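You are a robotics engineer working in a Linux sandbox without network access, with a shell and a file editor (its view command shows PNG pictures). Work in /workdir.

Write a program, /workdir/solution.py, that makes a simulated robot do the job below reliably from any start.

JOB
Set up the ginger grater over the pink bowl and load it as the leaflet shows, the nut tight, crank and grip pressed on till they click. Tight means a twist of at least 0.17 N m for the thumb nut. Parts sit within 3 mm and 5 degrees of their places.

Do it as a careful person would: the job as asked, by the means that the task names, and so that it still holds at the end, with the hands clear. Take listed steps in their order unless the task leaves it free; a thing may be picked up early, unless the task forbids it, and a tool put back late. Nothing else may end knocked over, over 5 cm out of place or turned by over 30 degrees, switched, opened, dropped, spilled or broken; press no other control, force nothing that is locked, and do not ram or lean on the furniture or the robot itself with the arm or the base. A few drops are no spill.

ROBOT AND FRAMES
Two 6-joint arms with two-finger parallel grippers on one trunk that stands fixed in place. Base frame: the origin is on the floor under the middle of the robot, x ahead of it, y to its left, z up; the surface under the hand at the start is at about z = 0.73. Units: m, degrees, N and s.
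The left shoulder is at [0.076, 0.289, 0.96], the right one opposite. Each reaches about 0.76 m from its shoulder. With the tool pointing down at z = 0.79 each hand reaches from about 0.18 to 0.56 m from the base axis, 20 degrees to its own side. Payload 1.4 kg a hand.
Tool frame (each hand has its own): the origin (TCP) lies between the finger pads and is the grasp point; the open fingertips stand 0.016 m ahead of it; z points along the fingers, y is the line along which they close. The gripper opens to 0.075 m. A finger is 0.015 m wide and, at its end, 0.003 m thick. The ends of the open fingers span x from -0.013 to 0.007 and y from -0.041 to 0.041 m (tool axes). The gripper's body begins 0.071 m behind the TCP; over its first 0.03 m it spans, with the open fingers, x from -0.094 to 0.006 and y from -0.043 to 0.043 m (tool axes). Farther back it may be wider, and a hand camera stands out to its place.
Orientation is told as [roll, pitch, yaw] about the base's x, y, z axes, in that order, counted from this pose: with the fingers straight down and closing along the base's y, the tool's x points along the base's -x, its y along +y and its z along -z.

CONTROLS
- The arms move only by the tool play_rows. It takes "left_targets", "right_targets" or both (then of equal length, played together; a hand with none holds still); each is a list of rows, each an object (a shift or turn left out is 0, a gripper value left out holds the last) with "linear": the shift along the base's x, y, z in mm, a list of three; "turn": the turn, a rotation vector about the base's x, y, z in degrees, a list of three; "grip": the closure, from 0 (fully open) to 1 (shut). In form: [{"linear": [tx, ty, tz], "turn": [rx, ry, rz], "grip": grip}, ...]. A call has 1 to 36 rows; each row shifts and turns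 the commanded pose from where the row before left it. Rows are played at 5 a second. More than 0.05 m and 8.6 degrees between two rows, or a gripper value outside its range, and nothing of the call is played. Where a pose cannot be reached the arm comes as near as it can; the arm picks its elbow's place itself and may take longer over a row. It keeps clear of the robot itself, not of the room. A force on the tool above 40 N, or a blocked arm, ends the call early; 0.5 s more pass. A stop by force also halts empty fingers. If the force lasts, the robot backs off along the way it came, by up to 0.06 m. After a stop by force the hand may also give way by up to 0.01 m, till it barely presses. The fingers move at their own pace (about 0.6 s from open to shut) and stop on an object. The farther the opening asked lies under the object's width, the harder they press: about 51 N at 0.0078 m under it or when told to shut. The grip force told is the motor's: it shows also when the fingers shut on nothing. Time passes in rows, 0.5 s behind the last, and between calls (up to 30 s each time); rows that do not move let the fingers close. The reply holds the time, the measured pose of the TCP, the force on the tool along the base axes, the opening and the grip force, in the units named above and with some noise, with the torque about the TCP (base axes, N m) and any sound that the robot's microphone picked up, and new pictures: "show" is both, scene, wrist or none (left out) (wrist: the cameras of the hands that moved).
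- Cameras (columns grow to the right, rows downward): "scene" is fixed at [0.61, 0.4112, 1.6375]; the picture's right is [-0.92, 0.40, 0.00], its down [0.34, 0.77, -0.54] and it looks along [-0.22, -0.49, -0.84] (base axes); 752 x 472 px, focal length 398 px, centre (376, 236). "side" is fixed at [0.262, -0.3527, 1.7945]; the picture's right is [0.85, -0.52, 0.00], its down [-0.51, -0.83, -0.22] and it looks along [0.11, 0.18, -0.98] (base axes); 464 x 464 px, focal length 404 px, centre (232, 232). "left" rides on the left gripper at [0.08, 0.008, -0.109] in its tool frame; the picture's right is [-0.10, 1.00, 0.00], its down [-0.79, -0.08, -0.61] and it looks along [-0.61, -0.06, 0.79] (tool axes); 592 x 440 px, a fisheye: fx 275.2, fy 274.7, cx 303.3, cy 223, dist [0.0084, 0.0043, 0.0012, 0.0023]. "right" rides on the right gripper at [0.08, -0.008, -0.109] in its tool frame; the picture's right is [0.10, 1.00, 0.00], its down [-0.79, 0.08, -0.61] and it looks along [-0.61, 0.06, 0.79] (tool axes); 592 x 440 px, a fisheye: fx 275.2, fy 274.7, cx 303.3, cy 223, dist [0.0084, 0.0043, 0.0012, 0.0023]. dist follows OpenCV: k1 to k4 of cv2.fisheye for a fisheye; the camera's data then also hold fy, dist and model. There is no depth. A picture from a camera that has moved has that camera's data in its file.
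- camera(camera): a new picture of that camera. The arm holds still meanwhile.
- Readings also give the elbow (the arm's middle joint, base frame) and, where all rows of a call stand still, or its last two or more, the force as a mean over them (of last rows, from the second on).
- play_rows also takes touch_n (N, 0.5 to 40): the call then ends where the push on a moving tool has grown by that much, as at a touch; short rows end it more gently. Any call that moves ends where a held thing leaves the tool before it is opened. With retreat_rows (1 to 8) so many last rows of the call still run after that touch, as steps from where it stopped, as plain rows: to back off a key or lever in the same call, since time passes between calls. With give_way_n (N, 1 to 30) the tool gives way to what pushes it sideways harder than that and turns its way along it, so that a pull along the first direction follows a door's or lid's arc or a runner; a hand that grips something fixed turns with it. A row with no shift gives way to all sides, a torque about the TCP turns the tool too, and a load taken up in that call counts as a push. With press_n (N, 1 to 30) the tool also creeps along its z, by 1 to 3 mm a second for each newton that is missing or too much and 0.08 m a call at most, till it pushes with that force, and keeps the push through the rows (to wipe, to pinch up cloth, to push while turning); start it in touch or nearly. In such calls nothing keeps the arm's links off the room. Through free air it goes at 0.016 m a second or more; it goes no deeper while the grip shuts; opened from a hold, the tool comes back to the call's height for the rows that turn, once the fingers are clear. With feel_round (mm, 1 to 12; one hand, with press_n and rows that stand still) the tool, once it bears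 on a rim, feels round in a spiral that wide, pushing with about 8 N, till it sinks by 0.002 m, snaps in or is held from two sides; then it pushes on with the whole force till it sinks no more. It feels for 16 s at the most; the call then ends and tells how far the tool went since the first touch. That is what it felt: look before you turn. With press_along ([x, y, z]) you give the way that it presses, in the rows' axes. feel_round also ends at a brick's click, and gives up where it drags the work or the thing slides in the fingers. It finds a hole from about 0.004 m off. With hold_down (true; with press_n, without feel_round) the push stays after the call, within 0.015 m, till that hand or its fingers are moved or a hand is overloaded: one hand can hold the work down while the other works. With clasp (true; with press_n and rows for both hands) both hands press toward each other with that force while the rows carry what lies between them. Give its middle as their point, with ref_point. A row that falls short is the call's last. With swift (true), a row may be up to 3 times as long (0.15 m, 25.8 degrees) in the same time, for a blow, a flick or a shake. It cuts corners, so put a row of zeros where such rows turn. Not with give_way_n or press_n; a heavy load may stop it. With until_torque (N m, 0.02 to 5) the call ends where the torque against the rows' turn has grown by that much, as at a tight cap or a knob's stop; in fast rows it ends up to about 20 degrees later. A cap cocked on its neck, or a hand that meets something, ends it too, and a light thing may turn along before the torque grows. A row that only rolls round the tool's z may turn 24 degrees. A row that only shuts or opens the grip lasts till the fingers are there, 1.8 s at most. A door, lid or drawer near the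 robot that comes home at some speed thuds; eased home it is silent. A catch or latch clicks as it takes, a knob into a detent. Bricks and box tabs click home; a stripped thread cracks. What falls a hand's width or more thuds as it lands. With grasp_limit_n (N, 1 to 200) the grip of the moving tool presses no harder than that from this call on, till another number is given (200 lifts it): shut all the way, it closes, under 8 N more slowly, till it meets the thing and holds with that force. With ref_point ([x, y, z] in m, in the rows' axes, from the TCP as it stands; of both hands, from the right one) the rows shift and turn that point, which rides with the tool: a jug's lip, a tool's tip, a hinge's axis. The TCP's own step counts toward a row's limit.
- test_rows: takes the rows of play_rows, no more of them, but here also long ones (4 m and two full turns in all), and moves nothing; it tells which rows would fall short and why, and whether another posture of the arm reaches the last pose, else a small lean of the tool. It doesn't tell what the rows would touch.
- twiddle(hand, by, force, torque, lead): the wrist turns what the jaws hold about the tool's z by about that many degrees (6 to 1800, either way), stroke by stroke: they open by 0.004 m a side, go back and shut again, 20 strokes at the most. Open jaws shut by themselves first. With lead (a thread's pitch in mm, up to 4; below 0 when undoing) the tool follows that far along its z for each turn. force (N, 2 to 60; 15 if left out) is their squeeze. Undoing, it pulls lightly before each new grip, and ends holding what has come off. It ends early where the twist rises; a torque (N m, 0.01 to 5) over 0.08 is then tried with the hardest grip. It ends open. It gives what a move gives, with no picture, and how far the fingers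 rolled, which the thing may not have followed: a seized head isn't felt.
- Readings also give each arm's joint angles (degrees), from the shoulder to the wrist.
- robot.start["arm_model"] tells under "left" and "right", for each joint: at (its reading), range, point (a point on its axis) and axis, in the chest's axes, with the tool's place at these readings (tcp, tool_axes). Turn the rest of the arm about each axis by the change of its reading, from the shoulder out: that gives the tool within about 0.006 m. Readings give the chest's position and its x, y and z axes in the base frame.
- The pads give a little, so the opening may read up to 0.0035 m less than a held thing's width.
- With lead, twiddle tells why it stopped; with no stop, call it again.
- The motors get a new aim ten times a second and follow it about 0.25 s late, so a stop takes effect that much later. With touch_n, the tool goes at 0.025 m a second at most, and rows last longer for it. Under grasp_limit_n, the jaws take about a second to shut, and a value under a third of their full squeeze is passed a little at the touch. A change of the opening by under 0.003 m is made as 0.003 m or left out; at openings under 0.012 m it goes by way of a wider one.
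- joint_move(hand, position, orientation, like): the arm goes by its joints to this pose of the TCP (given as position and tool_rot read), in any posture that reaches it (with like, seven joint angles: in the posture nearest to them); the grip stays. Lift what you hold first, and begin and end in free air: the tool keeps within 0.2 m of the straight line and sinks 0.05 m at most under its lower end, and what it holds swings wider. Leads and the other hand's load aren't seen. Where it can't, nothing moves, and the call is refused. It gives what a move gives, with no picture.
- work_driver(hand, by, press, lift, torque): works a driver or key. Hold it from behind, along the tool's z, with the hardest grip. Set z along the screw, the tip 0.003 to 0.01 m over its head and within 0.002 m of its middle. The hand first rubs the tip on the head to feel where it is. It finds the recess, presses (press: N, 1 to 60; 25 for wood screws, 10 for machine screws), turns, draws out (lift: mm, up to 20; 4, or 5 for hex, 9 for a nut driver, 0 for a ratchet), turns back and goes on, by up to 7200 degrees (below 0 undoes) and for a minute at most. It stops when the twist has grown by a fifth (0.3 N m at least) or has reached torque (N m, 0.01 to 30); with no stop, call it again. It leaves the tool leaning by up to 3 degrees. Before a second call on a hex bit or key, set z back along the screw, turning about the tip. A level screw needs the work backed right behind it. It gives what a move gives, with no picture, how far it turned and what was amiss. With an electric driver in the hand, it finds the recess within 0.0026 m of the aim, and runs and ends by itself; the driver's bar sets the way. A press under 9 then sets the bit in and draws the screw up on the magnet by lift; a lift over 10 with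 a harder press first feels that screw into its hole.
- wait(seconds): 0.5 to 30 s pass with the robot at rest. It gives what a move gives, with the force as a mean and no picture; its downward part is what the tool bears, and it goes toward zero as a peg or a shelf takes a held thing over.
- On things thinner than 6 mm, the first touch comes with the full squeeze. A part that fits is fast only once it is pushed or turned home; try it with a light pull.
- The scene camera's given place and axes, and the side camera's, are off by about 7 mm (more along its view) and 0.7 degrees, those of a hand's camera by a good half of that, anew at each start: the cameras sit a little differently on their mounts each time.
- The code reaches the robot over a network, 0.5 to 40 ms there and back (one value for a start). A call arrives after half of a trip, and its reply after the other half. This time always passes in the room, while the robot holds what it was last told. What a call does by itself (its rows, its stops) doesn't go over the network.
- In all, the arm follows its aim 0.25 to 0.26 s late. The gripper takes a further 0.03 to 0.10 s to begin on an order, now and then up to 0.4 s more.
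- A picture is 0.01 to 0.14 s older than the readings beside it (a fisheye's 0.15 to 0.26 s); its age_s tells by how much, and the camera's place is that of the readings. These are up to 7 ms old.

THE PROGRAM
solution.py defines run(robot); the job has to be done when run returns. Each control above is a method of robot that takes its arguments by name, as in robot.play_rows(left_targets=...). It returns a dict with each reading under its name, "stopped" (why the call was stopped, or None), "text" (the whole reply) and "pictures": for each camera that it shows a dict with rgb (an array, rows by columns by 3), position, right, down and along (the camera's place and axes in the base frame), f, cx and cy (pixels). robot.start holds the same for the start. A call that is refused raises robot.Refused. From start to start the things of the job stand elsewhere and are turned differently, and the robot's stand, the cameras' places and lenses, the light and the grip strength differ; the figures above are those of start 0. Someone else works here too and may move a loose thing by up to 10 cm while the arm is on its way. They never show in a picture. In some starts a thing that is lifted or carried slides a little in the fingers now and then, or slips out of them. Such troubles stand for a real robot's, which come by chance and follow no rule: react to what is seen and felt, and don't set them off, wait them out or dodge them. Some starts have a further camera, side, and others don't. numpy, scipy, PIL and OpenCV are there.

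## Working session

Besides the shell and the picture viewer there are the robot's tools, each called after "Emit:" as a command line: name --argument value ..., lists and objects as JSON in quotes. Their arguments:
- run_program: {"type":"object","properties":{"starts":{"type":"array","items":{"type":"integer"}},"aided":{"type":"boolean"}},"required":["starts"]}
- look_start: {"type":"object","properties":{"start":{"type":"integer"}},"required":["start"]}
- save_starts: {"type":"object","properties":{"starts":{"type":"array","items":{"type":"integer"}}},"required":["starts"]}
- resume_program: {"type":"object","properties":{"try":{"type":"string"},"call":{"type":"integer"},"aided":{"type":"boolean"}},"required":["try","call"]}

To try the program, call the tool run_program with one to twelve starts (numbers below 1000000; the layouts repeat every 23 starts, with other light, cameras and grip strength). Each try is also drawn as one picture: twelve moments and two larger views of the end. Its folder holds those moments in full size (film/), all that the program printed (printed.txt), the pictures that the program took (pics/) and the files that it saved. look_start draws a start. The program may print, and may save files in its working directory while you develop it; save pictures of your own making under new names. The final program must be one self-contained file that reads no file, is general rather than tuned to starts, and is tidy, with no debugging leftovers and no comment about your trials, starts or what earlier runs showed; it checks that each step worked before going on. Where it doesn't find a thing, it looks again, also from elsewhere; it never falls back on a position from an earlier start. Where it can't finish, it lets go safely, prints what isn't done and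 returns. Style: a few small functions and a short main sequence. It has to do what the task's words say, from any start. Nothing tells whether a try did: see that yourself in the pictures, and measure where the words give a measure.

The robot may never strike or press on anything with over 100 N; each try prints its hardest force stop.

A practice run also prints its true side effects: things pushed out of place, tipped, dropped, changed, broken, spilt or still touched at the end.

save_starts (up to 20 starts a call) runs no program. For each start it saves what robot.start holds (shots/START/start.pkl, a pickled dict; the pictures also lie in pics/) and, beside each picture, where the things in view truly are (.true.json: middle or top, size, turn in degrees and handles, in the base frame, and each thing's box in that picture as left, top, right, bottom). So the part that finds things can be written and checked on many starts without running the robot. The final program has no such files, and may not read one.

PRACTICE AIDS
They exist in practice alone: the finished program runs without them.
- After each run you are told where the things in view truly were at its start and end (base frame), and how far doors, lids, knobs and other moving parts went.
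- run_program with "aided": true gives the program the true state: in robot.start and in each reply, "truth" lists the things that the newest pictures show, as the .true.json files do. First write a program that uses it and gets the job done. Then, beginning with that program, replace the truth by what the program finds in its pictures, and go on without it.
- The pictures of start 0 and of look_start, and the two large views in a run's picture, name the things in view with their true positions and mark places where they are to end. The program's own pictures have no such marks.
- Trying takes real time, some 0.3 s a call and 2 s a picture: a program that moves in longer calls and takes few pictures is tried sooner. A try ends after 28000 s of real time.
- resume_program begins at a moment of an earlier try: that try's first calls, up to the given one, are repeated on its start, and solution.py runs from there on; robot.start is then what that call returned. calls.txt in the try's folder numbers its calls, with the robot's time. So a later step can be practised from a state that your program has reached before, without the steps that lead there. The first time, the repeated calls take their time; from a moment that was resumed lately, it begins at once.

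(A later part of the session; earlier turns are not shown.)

```bash
cd /workdir; ./L 055_start108 980 1040 | head -70; ./L 055_start108 1040 1100 | grep -v 'see \|grp ' | head -50;  cat src/65_plan.py
```

```text
 0 STEP finding the parts
 980 LAG [3.1 3.6 0.8]
 980 SNAP 7 cpu 207.33 t 1321.10
 980 STEP grip
 980 > crank_angle _
 982 grp r housing 0.78 290 d [2.9 0.6 1.5 0.3 -0.3 -0.1] sd 3.55
 982 see r crank 0.72 84 d [-0.5 0.1 -2.2 -0.5 0.1 0.4] sd 2.00
 982 = -84.07
 982 > fetch grip _
 982 > inspect grip
 984 > scan _
 984 see r grip 0.82 53 d [-2. -3.2 -2.2 0.4 0.5 -0.7] sd 2.84
 984 see r grip 0.83 53 d [-0.2 0.1 -0.1 0.2 0. 0.] sd 0.81
 984 > find grip
 984 > pick right grip [-8.9 0. 14.6 137.9 -0. 115.7] 25
 988 see r grip 0.81 52 d [0.1 1.7 -1.5 0.4 0.4 0.3] sd 5.14
 990 see r grip 0.83 62 d [0.8 1. -1.7 0.4 0. 0.2] sd 1.32
 992 see r grip 0.75 63 d [0.1 -0.1 -0.5 0.2 0. -0.] sd 0.85
 999 see r grip 0.78 53 d [-0.5 -0.1 1.6 0.3 0.3 -0.] sd 1.90
1002 > enter right _ 9
1003 grp r crank 0.59 139 d [-1.6 0.3 -1.4 -0.1 -0.6 0.3] sd 3.62
1003 see r crank 0.71 45 d [-1.1 -0.2 -1.1 -0.1 -0.4 -0.2] sd 2.31
1003 see r grip 0.65 41 d [-0.5 0. 0.4 -0.2 -0. -0.] sd 0.69
1003 > frame_mouth right _
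1004 grp l crank 0.71 450 d [-0.6 0.3 0.8 -0.4 -0.6 -0.1] sd 1.28
1004 see l crank 0.57 25 d [-0.5 0.3 0.6 -0. -0.2 -0.1] sd 1.11
1004 see l grip 0.51 16 d [-1.3 -0.4 1.6 0.4 -0.3 0.1] sd 1.62
1005 grp l crank 0.73 465 d [-0.3 -0.1 0.6 -0.2 -0.5 -0.1] sd 0.94
1005 see l crank 0.58 25 d [-0.2 0.1 0.2 0.1 -0.1 -0.] sd 0.86
1008 grp l crank 0.73 471 d [-0.2 -0.1 0.6 -0.2 -0.4 -0.] sd 0.80
1008 see l crank 0.56 25 d [-0.1 0.1 0.1 0. -0. -0.1] sd 0.75
1008 see l grip 0.56 19 d [-1.1 0.1 1.3 0.3 -0.2 0.1] sd 1.60
1009 grp r crank 0.75 218 d [0. 0.1 0. -0.6 -0.3 0.5] sd 0.98
1009 see r crank 0.74 45 d [-0.1 0.1 -0.1 0. -0.2 -0.2] sd 0.87
1009 see r grip 0.60 39 d [-0.4 0. 0.5 -0. -0.2 -0.] sd 0.55
1012 grp l crank 0.73 472 d [-0.2 -0.3 0.5 -0.2 -0.4 -0.1] sd 0.75
1012 see l crank 0.60 27 d [-0.1 -0. 0.1 0.1 -0. -0.] sd 0.70
1012 see l grip 0.61 16 d [-0.2 0. 0.6 0.2 -0. 0.] sd 1.04
1013 grp r crank 0.69 208 d [-0.5 -0.2 0. -0.5 -0.4 0.4] sd 0.72
1013 see r crank 0.79 48 d [-0.1 0.1 0.1 0. -0.1 -0.1] sd 0.69
1013 see r grip 0.66 43 d [-0.4 0. 0.6 -0.1 -0.2 -0.] sd 0.49
1015 miss [-0.4 0.4 17. 0. -0.1 0.1]
1017 slid 8.57 of 7.99 F 9.19
1017 miss [0.2 -0.4 8.4 -0. -0.2 -0.1]
1018 miss [0.7 -0.7 8. -0. -0.3 -0.4]
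1022 slid 3.75 of 12.01 F 11.94
1022 miss [-0.5 -0.8 4.3 -0. -0.6 -0.5]
1022 > let_go right crank
1024 !! play_rows None heard: thud
1025 > confirm _
1025 miss [0.3 -0.6 7.9 0.2 -1. -0.4]
1026 grp l crank 0.69 473 d [0.1 -0.2 0.3 -0.1 -0.2 -0.1] sd 0.97
1026 see l crank 0.56 22 d [0. -0.1 -0.1 -0. 0.2 -0.2] sd 0.89
1026 see l grip 0.05 2 d [-0. 0. 0.3 -0.1 0. 0.] sd 4.09
1027 grp r crank 0.65 264 d [1.3 -0. 1.4 -0.5 0.2 0.6] sd 1.86
1027 see r crank 0.89 67 d [0.1 -0.6 0.3 0.1 0.2 0.2] sd 1.50
1027 see r grip 0.17 9 d [-0. 0. 1.5 0. 0. -0.] sd 4.07
1030 grp r crank 0.54 324 d [-0.7 2.6 -1.1 -0.4 -0.3 0.5] sd 3.55
1030 see r crank 0.73 46 d [1. -0.7 0.3 -0.3 0.4 0.3] sd 3.55
1030 see r grip 0.08 5 d [0.1 -0.1 -7.3 -0. 0.1 -0.] sd 4.06
1032 grp r crank 0.61 194 d [-0.1 2.3 1.1 -0.3 -0.2 -0.5] sd 3.69
1032 see r crank 0.91 62 d [-0.1 0.7 -0.5 -0.1 -0.2 -0.5] sd 2.23
1032 see r grip 0.19 11 d [0.2 -0.1 2.4 -0.3 0.4 -0.] sd 4.13
1032 > lose grip
1032 SETBACK the grip is not seen in its place
1032 > crank_angle _
1034 grp r housing 0.69 255 d [3.3 -0.4 2.7 0.1 -0.7 0.5] sd 1.81
1034 see r crank 0.76 107 d [-0.5 0.4 -0.6 -0.6 0.1 0.4] sd 2.05
1034 = -84.28
1034 > fetch grip _
 0 STEP finding the parts
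1040 > scan _
1042 > scan _
1044 > scan _
1046 > scan _
1048 > scan _
1050 > scan _
1052 > scan _
1052 > inspect grip
1055 > scan _
1055 > scan _
1058 > scan _
1061 > scan _
1063 > scan _
1065 > scan _
1067 > scan _
1069 > scan _
1071 > scan _
1073 > scan _
1073 > inspect grip
1076 > scan _
1076 > scan _
1079 > scan _
1082 > scan _
1084 > scan _
1086 > scan _
1088 > scan _
1090 > scan _
1092 > scan _
1094 > scan _
1096 > scan _
1096 SETBACK not found: grip
1096 > crank_angle _
1099 SETBACK the crank is not seen on its shaft
1099 > crank_angle _
# ---------------------------------------------------------------- keeping clear

def finger_balls():
    for z in (14.6, 9, 2, -7, -18, -32, -50):
        radius = np.interp(z, (-58, -40, -14.5, 12.5), (11.5, 8.3, 3.2, 1.4))
        for x in np.linspace(radius - 5.6 - 0.8 * max(12.5 - z, 0), 8 - radius, 4):
            yield from ((x, radius, z, radius, 0.5), (x, -radius, z, radius, -0.5))


HAND_BALLS = np.array([*finger_balls(), *((x, y, -73, 18, 0) for x in (-80, -56, -32, -8) for y in (-29, 0, 29)),
                       (20, 0, -135, 12, 0), (50, 0, -128, 10, 0), (84, 0, -113, 21, 0), (-44, 0, -112, 32, 0), (-44, 0, -166, 38, 0),
                       (-15, 29, -54, 9, 0.5), (-15, -29, -54, 9, -0.5)])
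ARM_BALLS = [(1, (0, 0, 170), 42), (1, (0, 0, 264), 52), *((2, (x, 0, 55), 45) for x in (60, 120, 180)),
             (3, (0, 0, 0), 50), (3, (70, 0, 66), 38), (3, (30, 0, 50), 38)]
TRUNK = Shape([box((-200, 154), both(440), (805, 880)), *(lathe([(860, 62), (1005, 62)], shift(60, y)) for y in (300, -300))])
FAR = 40.0


def hand_balls(tools, widths):
    centres = HAND_BALLS[:, :3] + np.multiply.outer(widths, np.outer(HAND_BALLS[:, 4], (0, 1, 0)))
    return at(tools, centres), HAND_BALLS[:, 3]


def arm_balls(arm, joints, widths, load=None):
    """Centres and radii of balls that fill the arm, and what it carries, at each set of joint angles."""
    frames = arm.links(joints)
    balls = [(at(frames[link], [centre]), [radius]) for link, centre, radius in ARM_BALLS] + [hand_balls(frames[-1], widths)]
    if load:
        balls.append((at(frames[-1] @ load.place, load.kind.skin), np.full(len(load.kind.skin), 2)))
    return np.concatenate([centres for centres, _ in balls], -2), np.concatenate([radii for _, radii in balls])


def gap_to(placed, centres, radii):
    """For each set of balls, the least gap to any of the placed shapes."""
    points, sizes = centres.reshape(-1, 3), np.resize(radii, centres.size // 3)
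    gaps = np.full(len(points), FAR)
    for shape, pose in placed:
        middle, reach = at(pose, shape.middle), abs(pose[:3, :3]) @ shape.half + FAR
        near = np.flatnonzero((abs(points[:, 0] - middle[0]) < reach[0] + sizes) & (abs(points[:, 1] - middle[1]) < reach[1] + sizes))
        local = at(inv(pose), points[near])
        gap = norm(np.maximum(abs(local - shape.middle) - shape.half, 0))
        close = gap - sizes[near] < 25
        gap[close] = np.maximum(gap[close], shape.gap(local[close]))
        gaps[near] = np.minimum(gaps[near], gap - sizes[near])
    return gaps.reshape(centres.shape[:-1]).min(-1)


def obstacles(world, *ignored):
    return [(TRUNK, EYE)] + [(t.shape, t.pose) for t in world.things if t.known and t not in ignored]


def fence_gap(world, centres, radii):
    """How far each set of balls stays within a funnel round the robot and the parts; other things may stand beyond it."""
    inside = np.vstack([[(-300, -650), (-300, 650), (330, -480), (330, 480), (500, 0)], world.table,
                        *(t.middle[:2] for t in world.things if t.known > 1 and not len(world.table))])
    planes = ConvexHull(inside).equations
    beyond = (centres[..., :2] @ planes[:, :2].T + planes[:, 2]).max(-1)
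    return (20 + 0.45 * (centres[..., 2] - TABLE) - beyond - radii).min(-1)


def gap_to_arm(arm, joints, centres, radii):
    others, sizes = arm_balls(arm, np.array(joints), arm.width)
    apart = [(cdist(centres.reshape(-1, 3), other) - sizes).min(1).reshape(len(centres), -1) for other in others]
    return (apart - radii).min((0, 2)) - 10


def clearance(arm, joints, booked=()):
    """For each set of joint angles, how far the arm and its load stay from everything, and from where the other arm will be."""
    centres, radii = arm_balls(arm, joints, arm.width, arm.held)
    return np.min([gap_to(obstacles(arm.world, arm.held), centres, radii), gap_to_arm(arm.other, [arm.other.read, *booked], centres, radii),
                   (centres[..., 2] - radii).min(1) - TABLE, fence_gap(arm.world, centres, radii) + 20], 0)


def waypoints(arm, ends):
    """Joint angles over the two ends of a way, and round about the line between them."""
    chance = arm.world.chance
    lifts = shift(*chance.uniform(20, 160, 50) * chance.normal((0, 0, 1), (0.3, 0.3, 0), (50, 3)).T)
    lifted = arm.joints_for(lifts @ np.tile(arm.links(ends)[-1], (25, 1, 1)) @ shift(z=-chance.exponential(25, 50)))
    between = ends[0] + chance.uniform(-0.2, 1.2, (300, 1)).clip(0, 1) * (ends[1] - ends[0])
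    between += chance.uniform(3, 35, (300, 1)) * chance.normal((0, -0.5, 0, 0, 0, 0), 1, (300, 6))
    return np.clip(np.vstack([lifted, between]), LOWEST + 3, HIGHEST - 3)


def route(arm, goal, margin=24):
    """Joint angles to pass through on the way to the goal."""
    ends = np.array([arm.read, goal])
    tight = clearance(arm, ends)

    def free(path):
        return clearance(arm, path) >= np.minimum((tight - 3 + margin / 40 * cdist(path, ends, "chebyshev")).min(1), margin)

    nodes = waypoints(arm, ends)
    nodes = np.vstack([ends, nodes[free(nodes)][:130]])
    lengths, tried = cdist(nodes, nodes) + 15, set()
    for _ in range(500):
        cost, toward = dijkstra(lengths, indices=1, return_predecessors=True)
        if np.isinf(cost[0]):
            break
        stops = [0]
        while stops[-1] != 1:
            stops.append(toward[stops[-1]])
        for a, b in zip(stops, stops[1:]):
            if (a, b) not in tried and not free(np.linspace(nodes[a], nodes[b], 4 + int(norm(nodes[a] - nodes[b]) / 2.5))).all():
                lengths[[a, b]] += 3
                lengths[a, b] = lengths[b, a] = np.inf
                break
            tried.add((a, b))
        else:
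            return nodes[stops[1:]]
    if margin < 10:
        raise Blocked(f"the {arm.side} arm has no free way")
    return route(arm, goal, margin - 8)


def travel(arm, goal):
    for joints in route(arm, goal):
        drive({arm: joints + arm.sag(joints)}, 0.7 if arm.held else 1, still=1)
        if abs(arm.read - joints).max() > 5:
            drive({arm: arm.read})
            arm.shun()
            raise Blocked(f"the {arm.side} arm was held up")


def rest(arm):
    joints = np.array([math.copysign(20, SHOULDER[arm.side][1]), -10, 110, 65, 0, 0])
    if abs(arm.read - joints).max() > 3 and not arm.busy:
        travel(arm, joints)


def viewpoints(arm, target, things, across, nearest, booked):
    """Joint angles from which the arm's camera sees much of the things, looking across the given directions; best first."""
    low, high, chance = np.array([-180, 110, -180, nearest, -30, -35]), np.array([180, 180, 180, nearest + 200, -8, 35]), arm.world.chance

    def rate(draws):
        bearing, lean, roll, distance, up, aside = (low + (high - low) * draws).T
        eyes = (shift(*target) @ turn("z", bearing) @ turn("y", lean) @ turn("z", roll)
                @ shift(z=-distance) @ turn("x", up) @ turn("y", aside))
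        joints = arm.joints_for(eyes @ inv(arm.camera.place))
        marks = sum(1.5 * np.log(norm(np.cross(unit(target - eyes[:, :3, 3]), way)) + 0.1) for way in across)
        marks = marks - np.log(distance) - norm(joints - arm.read) / 400 - arm.dread(joints) - 99
        fine = slack(joints) > 4
        marks[fine] += 99 + np.minimum(clearance(arm, joints[fine], booked) - 24, 0)
        return marks, joints, eyes

    def seen(eye):
        lines = [visible_lines(arm.lens, [(t.shape, EYE)], inv(eye) @ t.pose, blockers_for(eye, [t], [arm.other])) for t in things]
        return sum(np.log(weights.sum() + 1) for *_, weights, _ in lines)

    draws = chance.uniform(0, 1, (4000, 6))
    draws = draws[np.argsort(-rate(draws)[0])[:30]]
    for scale in np.geomspace(0.15, 0.04, 8):
        tries = np.clip(draws + np.linspace(0, scale, 16)[:, None, None] * chance.normal(0, (0.4, 1, 0.4, 2, 3, 3), (16, 30, 6)), 0, 1)
        draws = tries[rate(tries.reshape(-1, 6))[0].reshape(16, 30).argmax(0), np.arange(30)]
    found = [(mark + seen(eye), joints) for mark, joints, eye in zip(*rate(draws)) if mark > -14]
    return [joints for _, joints in sorted(found, key=lambda pair: -pair[0])]


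def point_camera(arm, target, things=(), across=(), nearest=150, booked=()):
    for joints in viewpoints(arm, target, things, across, nearest, booked)[:5]:
        with contextlib.suppress(Blocked):
            return travel(arm, joints)
    raise Blocked(f"the {arm.side} camera finds no place to look from")
```

```bash
cd /workdir/dev; N=330 PAD=40 python3 show.py 055_start108 1002-1016:grip 1002-1016:crank
```

```text
(no output)
```

View /workdir/v/a.png

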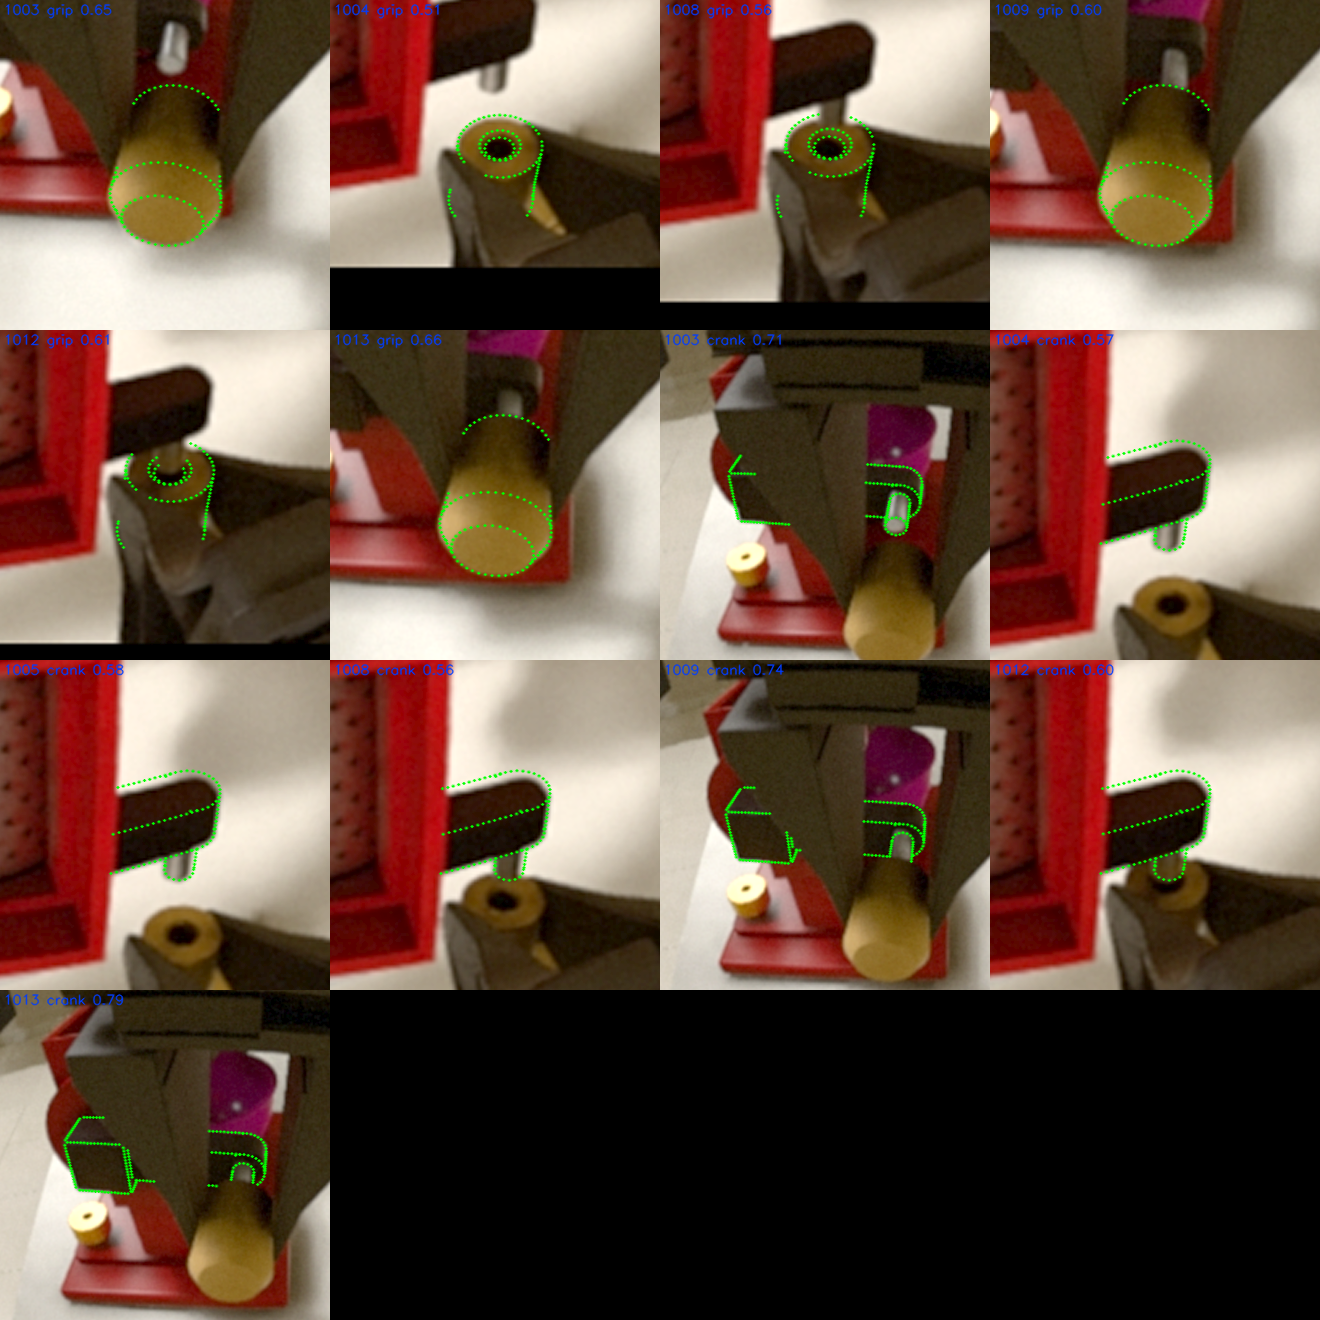

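```bash
cd /workdir; for d in runs/05[345]_start*; do echo -n "${d#runs/} "; awk '/STEP grip/{f=1} /STEP letting/{f=0} f' $d/log.txt | grep 'slid\|miss\|heard' | sed 's/  */ /g; s/\[ /[/g' | awk '{ if($2=="miss") printf "m%s ", $5; else if($2=="slid") printf "[%s F%s] ", $3,$7; else printf "%s ", $NF}' | cut -c1-170; echo; done; cat dev/hooks.py | head -90
```

```text
053_start46 
053_start48 m16.5 [8.34 F-1.99] m8.2 m8.5 [9.05 F3.74] m-0.5 m1.9 snap m3.1 

053_start50 
053_start54 
053_start63 m15.6 [7.23 F6.96] m8.4 m8.2 [5.22 F11.21] m3. m6.8 

053_start64 m16.5 [9.15 F8.54] m7.4 m6.9 [7.63 F6.64] m-0.6 m2.6 snap m4.4 

053_start65 m15.9 [7.57 F4.67] m8.3 m8.1 [8.15 F5.99] m0.1 m2.6 snap m3.4 

053_start66 m17.2 [11.38 F0.68] m5.7 m5.7 [5.87 F6.32] m-0.2 m1.4 snap m4.6 

053_start67 m17.5 [8.81 F1.04] m8.7 m7.4 [8.70 F0.75] m-1.2 m1.6 snap m2.1 

053_start68 [6.31 F3.97] [7.21 F4.28] [6.51 F3.64] m17. [3.30 F-0.72] m13.8 m16.5 [3.07 F-2.91] m13.6 m15.9 [2.01 F-3.82] m14.1 m17.2 [3.41 F-1.63] m13.9 m16.9 [3.09 F-0.55] m13.9 m1

054_start46 
054_start50 m16.4 [11.03 F-0.76] m5.4 m6. [6.67 F2.94] m-0.5 m1.9 snap 

054_start54 m16.7 [10.72 F1.57] m5.9 m6.2 [8.62 F6.74] m-2.4 m-0.8 snap 

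054_start58 m16. [7.94 F6.08] m8.1 m8. [8.65 F9.45] m-0.5 m3. snap 

054_start60 m16.1 [8.04 F-0.97] m8.1 m7.8 [5.05 F-1.47] m2.8 m4.6 snap 

054_start63 m15.8 [7.54 F5.62] m8.3 m8.4 [7.79 F9.11] m0.7 m2.6 snap 

054_start70 m16.9 [11.10 F3.60] m5.7 m5.3 [5.06 F5.91] m0.3 m1.6 snap 

054_start72 m16.3 [7.51 F2.49] m8.8 m9.3 [10.05 F4.01] m-0.7 m2.2 snap 

055_start100 m16.6 [7.98 F-0.21] m8.7 m8.3 [10.78 F3.84] m-2.4 m-0.5 snap 

055_start101 m17. [8.75 F4.73] m8.3 m8.2 [7.60 F0.23] m0.6 m2. snap 

055_start102 m15.7 [1.22 F2.37] m14.5 m16.6 [10.95 F-0.70] m5.6 m5.7 [6.51 F2.86] m-0.8 m1.4 snap 

055_start103 
055_start104 m16.3 [13.51 F-0.39] m2.7 m3. [5.33 F5.08] m-2.3 m-0.5 snap 

055_start105 
055_start106 m16.9 [14.04 F3.20] m2.7 m3. [3.14 F4.16] m-0. m2. snap 

055_start107 m16.4 [9.83 F-5.39] m6.4 m7.7 [7.68 F1.26] m0.1 m2.9 snap 

055_start108 m17. [8.57 F9.19] m8.4 m8. [3.75 F11.94] m4.3 thud m7.9 thud 

055_start109 m17.7 [8.82 F20.38] m8.9 m8.7 [6.09 F7.71] m2.6 m5.3 snap 

055_start110 m16.9 [9.08 F0.98] m7.9 m7.3 [7.48 F2.93] m-0.1 m2.1 snap 

055_start111 m16.9 [13.55 F-1.40] m3.3 m4. [3.30 F2.32] m0.8 m3.1 snap 


# ================= dev hooks
import pickle as _pk, time as _tm, base64 as _b64, zlib as _zl, traceback as _tb
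np.set_printoptions(precision=1,suppress=True,linewidth=200)
class _D: hauling=0; was=set(); last=-99; moves=[]; n=0; k=0; depth=0; rec=[]; truth={}; f=None; world=None; snaps={}; t0=_tm.process_time()
def _s(a):
    if isinstance(a,Thing): return a.name
    if isinstance(a,Arm): return a.side
    if isinstance(a,(float,np.floating)): return f'{a:.2f}'
    if isinstance(a,np.ndarray): return str(to_step(a) if a.shape==(4,4) else a if a.size<9 and a.dtype!=complex else '..').replace('  ',' ').replace('  ',' ')
    if isinstance(a,(list,tuple)): return '('+' '.join(map(_s,a))+')' if len(a)<7 else '..'
    return str(a) if isinstance(a,(str,int,bool,np.bool_,np.integer,type(None),Exception)) else '_'
def log(*a):
    _D.f.write(f'{_D.n:4d} '+' '*_D.depth+' '.join(map(_s,a))+'\n'); _D.f.flush()
class _Spy:
    def __init__(s,r): s.r=r; s.start=r.start; s.Refused=r.Refused; s.keep(r.start)
    def keep(s,r):
        for t in r.get('truth') or []:
            old=[np.subtract(t['centre'],u['centre'])*1000 for u in _D.truth.get(t['name'],[])]
            held=[_NAMES[a.held.name] for a in _D.world.arms if a.held] if _D.world else []
            held+=['grater base']*_D.hauling
            if old and 'ginger' not in t['name'] and t['name'] not in held and t['name'] not in _D.was and norm(min(old,key=norm))>2.3: log('MOVED',t['name'],min(old,key=norm))
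            (_D.was.add if t['name'] in held else _D.was.discard)(t['name'])
        for t in r.get('truth') or []: _D.truth[t['name']]=[u for u in r['truth'] if u['name']==t['name']]
        _D.now=r.get('truth') or []
    def __getattr__(s,k):
        def f(**kw):
            _D.n+=1; r=getattr(s.r,k)(**kw); s.keep(r); _D.k+=k=='camera'
            x=[l for l in r['text'].split('\n') if l and not l.startswith(('stops so','left_','right_','chest','t:','left joints','right joints'))]
            if k not in('camera','test_rows') and (x or r['stopped']) and (_D.n>_D.last+12 or 'reach' not in r['text']): _D.last=_D.n; log('!!',k,str(r['stopped']),' | '.join(x).replace('hand out of reach, approached as far as the arm can','').replace('(1 is at the shoulder)',''))
            return r
        return f
_o={}
def _trace(name,result=False):
    g=globals().get(name)
    if g is None: return
    _o[name]=g
    def f(*a,**k):
        log('>',name,*a); _D.depth+=1
        try:
            r=g(*a,**k)
            if result: log('=',r)
            return r
        except Setback as e:
            if not hasattr(e,'told'): e.told=1; log('SETBACK',e)
            raise
        finally: _D.depth-=1
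    globals()[name]=f
_NAMES=dict(base='grater base',bowl='catch bowl',column='grater column',housing='drum housing',drum='grating drum',hopper='feed hopper',ginger='ginger chunk',second_ginger='ginger chunk',pusher='pusher',nut='thumb nut',crank='grater crank',grip='crank grip',cradle='drum cradle',leaflet='leaflet')
def _shape_name(s,w): return 'FINGER' if s is FINGER else 'PALM' if s is PALM else next(t.name for t in w.things if t.shape is s)
_vi=View.__init__
def _vinit(s,*a): _vi(s,*a); s.k=_D.k
View.__init__=_vinit
_drive=drive
def drive(aims,*a,**k):
    b={x:(x.aim,x.read) for x in aims}; _drive(aims,*a,**k)
    for x in aims: _D.moves.append((_D.n,x.side,*b[x],x.aim,x.read,x.world.reply['t']))
_observe=observe
def observe(view,thing,*a,**k):
    w=thing.world; g=inv(view.camera.pose)@thing.pose; sl=thing.slopes_from(view.camera); S=sl@w.doubt@sl.T
    bl=[(_shape_name(s,w),p) for s,p in blockers_for(view.camera.pose,[thing],w.arms)]
    r=_observe(view,thing,*a,**k); d=to_step(inv(g)@r.pose); cam=getattr(view.camera.parent,'side','scene')
    if not a: _D.rec.append(dict(n=_D.n,k=view.k,cam=cam,name=thing.name,guess=g,pose=r.pose,score=r.score,support=r.support,doubt=S,blockers=bl))
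    e=[thing.middle-np.array(t['centre'])*1000 for t in _D.now if t['name']==_NAMES.get(thing.name)]
    log('grp' if a else 'see',cam[0],thing,r.score,int(r.support),'d',d,'sd',np.sqrt(abs(np.diag(S)))[:3].max(),*(['err',min(e,key=norm)] if e else []))
    return r
def true_pose(thing,t):
    mid=shift(*np.array(t['centre'])*1000); n=thing.name; R=thing.rests[0].copy(); z=R[2,3]; R[:3,3]=0
    P=mid@turn('z',t['yaw']+dict(drum=180,grip=180).get(n,0))@R@shift(*-thing.shape.middle); P[2,3]=TABLE+z
    return P
def from_truth(w):
    for th in w.things:
        ts=_D.truth.get(_NAMES[th.name]); i=int(th.name=='second_ginger')
        if ts and len(ts)>i and not th.known: th.put(w,true_pose(th,ts[i]),spread(2,2,.3,.5,.5,3)); th.known=2.; th.lead=1.
def snap(w,tag):
    ix={id(f):i for i,f in enumerate(w.frames)}
    st=[{k:(ix.get(id(v),-1) if k=='parent' else v) for k,v in f.__dict__.items() if k=='parent' or isinstance(v,(np.ndarray,np.floating,float,bool,int,np.bool_))} for f in w.frames]
    _D.snaps[tag]=(_D.n,_pk.dumps((st,w.doubt,{k:v for k,v in w.__dict__.items() if isinstance(v,np.ndarray) and k!='doubt'}))); log('SNAP',tag,'cpu',_tm.process_time()-_D.t0,'t',w.reply['t'])
def restore(w,blob):
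    st,w.doubt,more=_pk.loads(_zl.decompress(_b64.b64decode(blob))); w.__dict__.update(more)
    for f,d in zip(w.frames,st):
        f.__dict__.update(d); f.parent=w if d['parent']<0 else w.frames[d['parent']]
    for a in w.arms: a.lens=photograph(a)
def harness(body):
    def run(robot):
        _D.f=open('log.txt','w'); _D.n=_RESUME[0] if _RESUME else 0
        try: body(_Spy(robot))
        except Exception as e: log('CRASH',e if isinstance(e,Setback) else _tb.format_exc()); print('CRASH',repr(e)[:200])
        finally: log('END cpu',_tm.process_time()-_D.t0); _pk.dump((_D.rec,_D.snaps,_D.moves,_D.k),open('rec.pkl','wb'))
    return run
```

```bash
cd /workdir; ls runs/055_start108 | head -20; sed -n '1014,1024p' runs/055_start108/calls.txt | cut -c1-250; ls runs/055_start108/pics | sort -n | grep -A0 'png' | tail -70 | head -30 | tr '\n' ' '; cd dev; python3 - <<'E'
from load import *
R=pickle.load(open('../runs/055_start108/rec.pkl','rb'))
for m in R[2]:
    if 1010<=m[0]<=1026:
        A,B=links(m[1],m[4])[-1],links(m[1],m[5])[-1]
        print(m[0],m[1],B[:3,3].round(1),(A-B)[:3,3].round(1),(m[4]-m[5]).round(2),m[5].round())
for r in R[0]:
    if 1000<=r['n']<=1027 and r['name']=='crank' and r['cam']=='left': print(r['n'],to_step(r['pose']).round(1))
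import json
for f in sorted(glob.glob('../runs/055_start108/pics/1[0-3]??_left.json'))[-24:-12]: print(f[-15:],np.array(json.load(open(f))['position'])*1000)
E
```

```text
calls.txt
film
film.png
log.txt
pics
printed.txt
rec.pkl
solution.py
1014 1365.2 s play_rows
1015 1366.0 s play_rows
1016 1366.7 s play_rows
1017 1367.4 s play_rows
1018 1368.1 s play_rows
1019 1368.9 s play_rows
1020 1369.6 s play_rows
1021 1370.5 s play_rows
1022 1371.6 s play_rows
1023 1372.5 s play_rows
1024 1373.7 s play_rows
-- 1092_right.png -- 1094_right.png -- 1096_right.png -- 1100_left.png -- 1102_left.png -- 1105_left.png -- 1107_left.png -- 1109_right.png -- 1111_right.png -- 1113_right.png -- 1116_right.png -- 1119_right.png -- 1122_left.png -- 1124_left.png -- 1126_left.png 1010 right [ 433.  -166.5  847.2] [ 0.7  4.7 -0.6] [ 0.55  0.75 -1.09  0.52  0.08  0.16] [ 20.  38.  83.  60.  11. -58.]
1011 right [ 432.6 -164.5  847. ] [ 1.   4.3 -0.2] [ 0.48  0.71 -1.12  0.58  0.1   0.01] [ 20.  38.  83.  60.  12. -57.]
1014 right [ 433.3 -163.1  847. ] [ 0.7  4.2 -0.1] [ 0.43  0.68 -1.1   0.65  0.22 -0.04] [ 21.  39.  82.  60.  11. -57.]
1015 right [ 433.7 -162.5  847.6] [ 0.4  4.9 -0.5] [ 0.5   0.73 -1.09  0.6   0.33  0.02] [ 21.  39.  82.  60.  11. -57.]
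1016 right [ 434.  -158.   847.2] [ 1.   4.3 -0.1] [ 0.42  0.49 -0.82  0.27  0.24 -0.01] [ 21.  39.  81.  61.  12. -57.]
1017 right [ 434.9 -154.   847.1] [ 1.   4.6 -0.1] [ 0.43  0.63 -1.06  0.45  0.29 -0.02] [ 22.  40.  80.  61.  12. -56.]
1018 right [ 434.7 -153.5  846.7] [ 0.4  4.4 -0.1] [ 0.46  0.41 -0.67  0.2   0.24  0.02] [ 22.  40.  80.  61.  12. -56.]
1019 right [ 435.2 -151.8  847.2] [ 0.8  6.6 -0.7] [ 0.67  0.52 -0.77 -0.02  0.35  0.05] [ 22.  41.  79.  62.  12. -56.]
1020 right [ 435.  -151.5  848. ] [ 1.4  8.  -1.5] [ 0.75  0.71 -0.92 -0.19  0.51  0.13] [ 22.  41.  79.  62.  11. -56.]
1021 right [ 435.7 -150.6  848.1] [ 4.2 15.1 -0.9] [ 1.02  0.45 -0.76 -1.54  1.67  0.17] [ 22.  41.  79.  62.  11. -56.]
1022 right [ 435.7 -149.9  848. ] [ 7.9 23.3  0.1] [ 1.4   0.5  -1.18 -2.61  2.75  0.33] [ 22.  41.  79.  62.  11. -56.]
1023 right [ 434.9 -153.4  847.2] [0.8 3.5 0.8] [ 0.25  0.26 -0.66  0.23  0.39  0.12] [ 22.  41.  79.  62.  11. -56.]
1025 right [ 440.6 -164.9  889. ] [0.4 3.1 4.9] [ 0.34 -0.53 -0.33  0.14  0.06  0.33] [ 20.  39.  72.  71.  11. -58.]
1004 [  -4.4  -95.6  160.7    4.6 -105.2  132.2]
1005 [  -4.4  -95.6  160.7    4.8 -105.2  132.2]
1008 [  -4.5  -95.6  160.6    4.8 -105.2  132.1]
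1012 [  -4.5  -95.7  160.6    4.9 -105.4  132.1]
1026 [  -4.5  -95.5  160.7    5.  -105.5  132. ]
/1012_left.json [402.6  20.5 985.6]
/1064_left.json [402.7  20.9 985.1]
/1065_left.json [402.7  20.9 985.1]
/1068_left.json [402.7  20.9 985.1]
/1072_left.json [402.7  20.9 985.1]
/1086_left.json [402.8  21.1 985.2]
```

```bash
cd /workdir; grep -l 'slipped out\|slid in the' runs/*/log.txt | while read f; do echo "== $f"; grep -v 'see \|grp \|set_jaws\|take_hold' $f | grep -B3 'SETBACK.*\(slipped out\|slid in the\)' | sed 's/  */ /g' | cut -c1-130 | head -12; done; ls -d runs/0[45]* | wc -l
```

```text
== runs/047_start9/log.txt
 265 > set_down right [564.8 -76.9 730. 0. 0. 63. ]
 265 > travel right [ 30.2 53.8 67.4 36. -32.4 51.6]
 266 > lose hopper
 266 SETBACK the hopper slipped out of the fingers
== runs/048_start8/log.txt
 118 > travel right [12.6 39.1 94. 48.5 -0.6 59.5]
 127 !! play_rows stopped in row 4 (right hand): the held thing left the tool; the commanded pose is now the measured one stopped 
 127 > lose nut
 127 SETBACK the nut slipped out of the fingers
== runs/051_start62/log.txt
 390 > travel left [-57.9 53.6 66.6 57.8 -1.7 65.4]
 391 !! play_rows stopped in row 7 (left hand): the held thing left the tool; the commanded pose is now the measured one stopped i
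 391 > lose nut
 391 SETBACK the nut slipped out of the fingers
--
 835 > travel left [-14.1 24.9 110.8 41.1 -8.7 79.1]
 848 !! play_rows stopped in row 4 (left hand): the held thing left the tool; the commanded pose is now the measured one stopped i
 848 > lose drum
 848 SETBACK the drum slipped out of the fingers
== runs/053_start46/log.txt
 363 > insert right _
 363 > travel right [ 17. 24.1 122.9 6.1 41.5 -46.1]
 364 > lose column
 364 SETBACK the column slipped out of the fingers
== runs/053_start67/log.txt
1170 > travel right [ 53.8 28. 74.7 73. -29.6 -101.6]
1171 !! play_rows stopped in row 7 (right hand): the held thing left the tool; the commanded pose is now the measured one stopped 
1171 > lose pusher
1171 SETBACK the pusher slipped out of the fingers
--
1210 > travel right [ 18.1 64.3 47. 64.1 19.9 -80.6]
1211 !! play_rows stopped in row 17 (right hand): the held thing left the tool; the commanded pose is now the measured one stopped
1211 > lose pusher
1211 SETBACK the pusher slipped out of the fingers
== runs/054_start46/log.txt
 268 MOVED pusher [ 0. 14. 0.]
 268 !! play_rows stopped in row 7 (right hand): the held thing left the tool; the commanded pose is now the measured one stopped 
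 269 > lose nut
 269 SETBACK the nut slipped out of the fingers
== runs/055_start103/log.txt
 210 > travel right [ 51.2 34. 102.8 43.3 3.1 -109.1]
 211 !! play_rows stopped in row 8 (right hand): the held thing left the tool; the commanded pose is now the measured one stopped 
 212 > lose nut
 212 SETBACK the nut slipped out of the fingers
== runs/055_start105/log.txt
 159 > travel left [-55.6 29.1 104.4 32.4 2.7 36.5]
 161 !! play_rows stopped in row 7 (left hand): the held thing left the tool; the commanded pose is now the measured one stopped i
 162 > lose bowl
 162 SETBACK the bowl slipped out of the fingers
== runs/055_start109/log.txt
 274 > find column
 274 > pick right column [ -0. 9.6 47.9 -122. 122. 10.7] 32
 275 > travel right [ -8. 17.3 119.8 30.1 5.9 -39.2]
 289 SETBACK the column slid in the fingers
61
```

```bash
cd /workdir; cat src/67_grasps.py; sed -n '/^def off_site/,$p' src/76_base.py; grep -n STIFFNESS src/15*
```

```text
# ---------------------------------------------------------------- choosing grasps

LIFT = (0, 0, 35)


def opening(width, spare=24):
    return np.minimum(width + spare, 75)


@functools.cache
def sound_grasps(kind, aside=0):
    """Which of a kind's grasps keep the rest of the hand off the part, even if it is so far aside."""
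    gaps = [gap_to([(kind.shape, EYE)], *hand_balls(kind.grasps @ shift(x, 0, -back), widths)) for x in both(aside)
            for back, widths in ((0, kind.widths + 6), (0, opening(kind.widths)), (15, opening(kind.widths)))]
    return np.min(gaps, 0) > 1


def elbow_room(arm, thing, joints, widths):
    """How much room the arm has round it while it handles a thing, for each set of joint angles."""
    centres, radii = arm_balls(arm, joints, widths)
    gaps = [gap_to(obstacles(arm.world, thing), centres, radii), 4 * ((centres[..., 2] - 1.2 * radii).min(1) - TABLE),
            15 + fence_gap(arm.world, centres, radii) / 4]
    return np.min(gaps + [gap_to_arm(arm.other, [arm.other.read], centres, radii)] if arm.other.busy else gaps, 0)


def blind(arm, thing, tools):
    """Whether other things hide the thing from the hand's camera just before each grasp."""
    sight = at(tools, np.linspace(arm.camera.place[:3, 3] - (0, 0, 50), (8, 0, -12), 12))
    return gap_to(obstacles(arm.world, thing), sight, np.full(12, 4)) < 0


def grasp_costs(arm, thing, poses, away, spare=24, push=(0, 0, 0), kind=None):
    """How awkward it is to hold the thing, by pose, fold and grasp, and to move it away so far."""
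    kind = kind or thing.kind
    if len(poses) > 4:
        return np.vstack([grasp_costs(arm, thing, poses[i:i + 4], away, spare, push, kind) for i in range(0, len(poses), 4)])
    tools = (np.array(poses)[:, None] @ kind.folds)[:, :, None] @ kind.grasps
    costs = np.full(tools.shape[:3], np.inf)
    index = np.argwhere(sound_grasps(kind) & (tools[..., 2, 2] < 0.1))
    tools = tools[tuple(index.T)]
    joints = arm.joints_for(np.array([tools, tools @ shift(z=-45), shift(*away) @ tools]))
    strain = arm.strain(joints[0], push) if norm(push) else 0 * joints[0]
    room = np.minimum(slack(joints).min(0), slack(joints[0] + strain))
    keep = room > 2
    if keep.any():
        widths = np.tile(opening(kind.widths[index[keep, 2]], spare), 3)
        gap = elbow_room(arm, thing, joints[:, keep].reshape(-1, 6), widths).reshape(3, -1).min(0)
        tilt = np.degrees(np.arccos(np.clip(-tools[keep, 2, 2], -1, 1)))
        effort = norm(strain[keep]) / 15 if norm(push) else tilt / 45
        risk = 4 * arm.dread(joints[1, keep]) + (6 * blind(arm, thing, tools[keep]) if away is LIFT else 0)
        costs[tuple(index[keep].T)] = np.where(gap > 2.5, 10 / room[keep] + 12 / np.maximum(gap, 1) + effort ** 2 + risk, np.inf)
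    return costs + (kind.widths < 10) + ~sound_grasps(kind, 3)


def best_grasp(arm, thing, kind, push=(0, 0, 0), angle=0):
    """The tool's place, and the width, to push a fitted thing with, or to turn it clockwise."""
    before, after = grasp_costs(arm, thing, [thing.pose, thing.pose @ turn("z", -angle)], (0, 0, 0), 20, push, kind)
    costs = before + np.minimum(after, 10)
    if np.isinf(costs.min()):
        raise Setback(f"the {arm.side} hand cannot get at the {thing.name}")
    fold, grasp = np.unravel_index(costs.argmin(), costs.shape)
    return kind.folds[fold] @ kind.grasps[grasp], kind.widths[grasp]


def lifting_cost(thing, *without):
    """How awkward it is at best to pick a thing up, or would be without some others."""
    known = {other: other.known for other in without}
    for other in without:
        other.known = 0.0
    cost = min(grasp_costs(arm, thing, [thing.pose], LIFT).min() for arm in thing.world.arms if not arm.busy)
    for other in without:
        other.known = known[other]
    return cost


def hindrance(thing):
    """The neighbour, if any, that has to make way before a thing can be picked up."""
    world, cost = thing.world, lifting_cost(thing)
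    neighbours = [t for t in world.loose if t not in (thing, world.base, world.drum) and norm(t.middle - thing.middle) < 200]
    if cost > 7:
        costs = {t: lifting_cost(thing, t) + 7 for t in neighbours if lifting_cost(t) < 7}
        return min((t for t in costs if costs[t] < cost), key=costs.get, default=None)


def on_top(world, points):
    """How far each set of points lies within the part of the table that the things stood on at first."""
    planes = ConvexHull(world.table).equations
    return -(points[..., :2] @ planes[:, :2].T + planes[:, 2]).max((-2, -1))


def landings(thing, count):
    """Stances to put a thing down in. One that has fallen over may be let go aslant, so that it drops onto another side."""
    kind, chance = thing.kind, thing.world.chance
    if not thing.fallen:
        return kind.rests[0]
    ways = chance.integers(len(kind.falls), size=count) * chance.integers(2, size=count)
    slants = chance.integers(2, size=count) * np.where(ways, 22, 10)
    poses = turn("x", slants) @ turn("z", chance.uniform(0, 360, count)) @ kind.falls[ways]
    return shift(z=-at(poses, kind.shape.corners)[..., 2].min(1)) @ poses


def free_spots(thing, *kept):
    """Random poses on the table in which a thing is well clear of all others, and of the room that is kept free."""
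    world, kind = thing.world, thing.kind
    spots = world.chance.uniform(world.table.min(0), world.table.max(0), (3000, 2))
    spots = spots[np.hypot(spots[:, 0] - 60, abs(spots[:, 1]) - 300) < 580]
    poses = on_table(*spots.T, world.chance.uniform(0, 360, len(spots))) @ landings(thing, len(spots))
    skins = at(poses, kind.skin)
    gaps = gap_to(obstacles(world, thing) + [(BASE.shape, pose) for pose in (*world.kept, *kept)], skins, np.zeros(len(kind.skin)))
    gaps = np.minimum(gaps, on_top(world, skins) + 18)
    return poses[gaps > np.clip(np.sort(gaps)[-80], 10, 30)][:500]


def next_hop(thing, goal):
    """The arm, grasp and width to pick a thing up with, and where to put it down for another grasp if that pays.
    The goal tells what each grasp costs each arm in the end."""
    arms = [arm for arm in thing.world.arms if not arm.busy]
    here = np.array([grasp_costs(arm, thing, [thing.pose], LIFT)[0] for arm in arms])
    here *= thing.world.chance.uniform(1, 1.15, here.shape)
    ahead = final = np.array([goal(arm) for arm in arms])
    if (here + final[:, None]).min() > 8:
        spots = free_spots(thing)[:3000 // len(thing.kind.folds)]
        there = np.hstack([[grasp_costs(arm, thing, some, LIFT).min(1) for arm in arms] for some in np.array_split(spots, 1 + len(spots) // 5)])
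        for _ in range(3):
            via = there + (there + ahead[:, None]).min((0, 2))[:, None] + 2
            ahead = np.minimum(final, via.min(1, initial=np.inf))
    costs = here + ahead[:, None]
    if np.isinf(costs.min()):
        raise Setback(f"no grasp suits the {thing.name}")
    index, fold, grasp = np.unravel_index(costs.argmin(), costs.shape)
    stop = spots[via[index, :, grasp].argmin()] if ahead[index, grasp] < final[index, grasp] else None
    return arms[index], thing.kind.folds[fold] @ thing.kind.grasps[grasp], thing.kind.widths[grasp], stop


def off_site(spot, heading):
    """Under 1 where every step of the job is in reach."""
    yaw = wrap(np.degrees(np.angle(heading)) + 108 - 0.06 * spot.imag)
    return (((spot.real - 395) / 70) ** 4 + ((spot.imag - 15) / 130) ** 4 + (yaw / 18) ** 4) ** 0.25


def drags_from(spot, heading):
    """The spots and headings that the base goes through, by start, post, direction of pull and step."""
    lever = (heading[:, None] * flat(POSTS))[:, :, None, None] / DRAG_WAYS[:, None]
    angle = 2 * np.arctan(np.tan(np.angle(lever) / 2) * np.exp(-abs(lever) * DRAG_STEPS / FRICTION_RADIUS ** 2))
    return np.broadcast_arrays(spot[:, None, None, None] + np.outer(DRAG_WAYS, DRAG_STEPS),
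                               heading[:, None, None, None] * np.exp(1j * (angle - np.angle(lever))))


def base_gaps(things, spot, heading, front=100):
    """The gap between the base, which may be taken to reach farther at its crank end, and each thing."""
    gaps = []
    for thing in things:
        points = np.unique((flat(at(thing.pose, thing.kind.skin)) / 8).round()) * 8
        local = (points[abs(points - points.mean()) >= np.median(abs(points - points.mean()))] - spot[..., None]) / heading[..., None]
        gaps.append(np.maximum(np.maximum(local.real - front, -local.real - 100), abs(local.imag) - 70).min(-1))
    return np.stack(gaps, -1)


def plan_drags(world, barred):
    """Few and short drags, each a post and a path, that bring the base on site; and the things that are in the way just now.
    No post is to be held at the barred spots."""
    things = [world.cradle, world.drum] + [t for t in world.loose if t not in (world.base, world.drum)]
    spot, heading = flat(world.base.pose[None, :3, 3]), flat(world.base.pose[None, :3, 0])
    margins, tolls = np.minimum(base_gaps(things, spot, heading) - 3, 22), np.array([9, 9] + [1.3] * (len(things) - 2))
    effort, hit, plans, best = np.zeros(1), np.zeros((1, len(things)), bool), [[]], (np.inf,)
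    for depth in range(10):
        cramped, off = hit | (base_gaps(things, spot, heading, 165) < np.where(tolls < 9, 22, margins)), off_site(spot, heading)
        totals = effort + cramped @ tolls + off + 20 * np.maximum(off - (0.7 if depth else 1), 0) + 30 * (off > 1)
        if totals.min() < best[0]:
            best = totals.min(), plans[totals.argmin()], cramped[totals.argmin()]
        if best[0] < effort.min() + 1.5:
            break
        spots, headings = drags_from(spot, heading)
        corners = spots[..., None] + headings[..., None] * (95 + 65j, 95 - 65j, -95 + 65j, -95 - 65j)
        posts = spots + headings * flat(POSTS)[:, None, None]
        risks = (np.maximum(-on_top(world, np.stack([corners.real, corners.imag], -1)) - 10, 0)
                 + np.maximum(np.hypot(posts.real - 60, abs(posts.imag) - 300) - 580, 0) ** 2 / 100
                 + np.maximum(270 - posts.real, 0) / 10 + 200 * (abs(posts[..., None] - barred) < 25).sum(-1))
        efforts = effort[:, None, None, None] + 1 + (DRAG_STEPS / 200) ** 2 + risks.cumsum(-1) / 10
        hits = hit[:, None, None, None] | np.logical_or.accumulate(base_gaps(things, spots, headings) < margins, -2)
        order = np.argsort((efforts + hits @ tolls + 0.6 * off_site(spots, headings)).ravel())[:20000]
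        cells = (spots.ravel()[order] / 25).round() + 100 * (np.angle(headings.ravel()[order]) * 4).round()
        kept = np.unravel_index(order[np.sort(np.unique(cells, return_index=True)[1])[:200]], spots.shape)
        plans = [plans[i] + [(post, spots[i, post, way, :step + 1], headings[i, post, way, :step + 1])] for i, post, way, step in zip(*kept)]
        spot, heading, effort, hit = spots[kept], headings[kept], efforts[kept], hits[kept]
    _, drags, cramped = best
    in_the_way = (base_gaps(things, *drags[0][1:]) < margins).any(0) if drags else cramped
    return drags, list(itertools.compress(things[2:], in_the_way[2:]))


def haul(arm, moves, way):
    """Takes the tool along a level path, leaning on the arm's springs as hard as the base's friction calls for."""
    start, force = arm.pose, 9 * way
    for move in [*moves, moves[-1] + 8 * unit(moves[-1])]:
        goal = arm.joints_for(shift(*move) @ start)
        for _ in range(14):
            drive({arm: goal + arm.strain(goal, force)}, 0.2)
            lag = (move + (start - arm.pose)[:3, 3]) * (1, 1, 0)
            if norm(force) > 32:
                raise Setback("the base does not slide")
            force = force + 0.1 * lag
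            if norm(lag) < 11:
                break


def drag(world, post, spots, headings):
    """Drags the base by a post, or else tells the spots at which no hand can hold that post."""
    base, kind = world.base, POST_HOLDS[post]
    moves = at(on_table(spots.real, spots.imag, np.angle(headings, deg=True)), [POSTS[post]])[:, 0] - at(base.pose, POSTS[post])
    moves[:, 2], way = 0, unit([spots[-1].real - base.pose[0, 3], spots[-1].imag - base.pose[1, 3], 0])
    ends = np.array([base.pose, shift(*moves[-1]) @ base.pose])
    costs = np.array([grasp_costs(arm, base, ends, (0, 0, 0), 24, 20 * way, kind)[:, 0] for arm in world.arms])
    totals = costs.max(1) - 6 * abs((base.pose @ kind.grasps)[:, :3, 1] @ way)
    if np.isinf(totals.min()):
        return [flat(at(ends[costs.min((0, 2)).argmax()], POSTS[post]))]
    arm = world.arms[totals.min(1).argmin()]
    rest(arm.other)
    take_hold(arm, base, shift(z=-2.5) @ kind.grasps[totals.min(0).argmin()], kind.widths[0])
    try:
        haul(arm, moves, way)
        lay_down(base, on_table(spots[-1].real, spots[-1].imag, np.angle(headings[-1], deg=True)), 15)
    finally:
        let_go(arm)
    return []


def shadowed(world):
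    """The parts that will be hard to pick up once the grater stands on its base."""
    parts = [t for t in world.loose if t is not world.base]
    costs = {t: lifting_cost(t, *parts) for t in parts if t.kind in (CRANK, GRIP, HOPPER, GINGER, PUSHER)}
    world.base.shape = TOWER
    things = [t for t in costs if lifting_cost(t, *parts) >= costs[t] + 2]
    world.base.shape = BASE.shape
    return things


def site_base(world):
    barred = []
    for _ in range(20):
        locate(world.base)
        drags, in_the_way = plan_drags(world, barred)
        path = [world.base.pose, *(on_table(s.real, s.imag, np.angle(h, deg=True)) for _, *way in drags for s, h in zip(*way))]
        world.kept = np.array([*path, path[-1] @ shift(90), path[-1] @ shift(-40)])
        if in_the_way := in_the_way or not drags and shadowed(world):
            clear_away(in_the_way[0])
        elif drags:
            barred += drag(world, *drags[0])
        else:
            return
    raise Setback("the base does not get to where both arms reach it")


def fit_on_base(seat):
    """Fits a part on the base, which is first brought back if it was not seen in its place."""
    if seat.host.known < 1:
        site_base(seat.host.world)
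    fit_part(seat)


5:STIFFNESS = np.radians([86, 86, 86, 10.8, 10.8, 10.8]) * 1000
```

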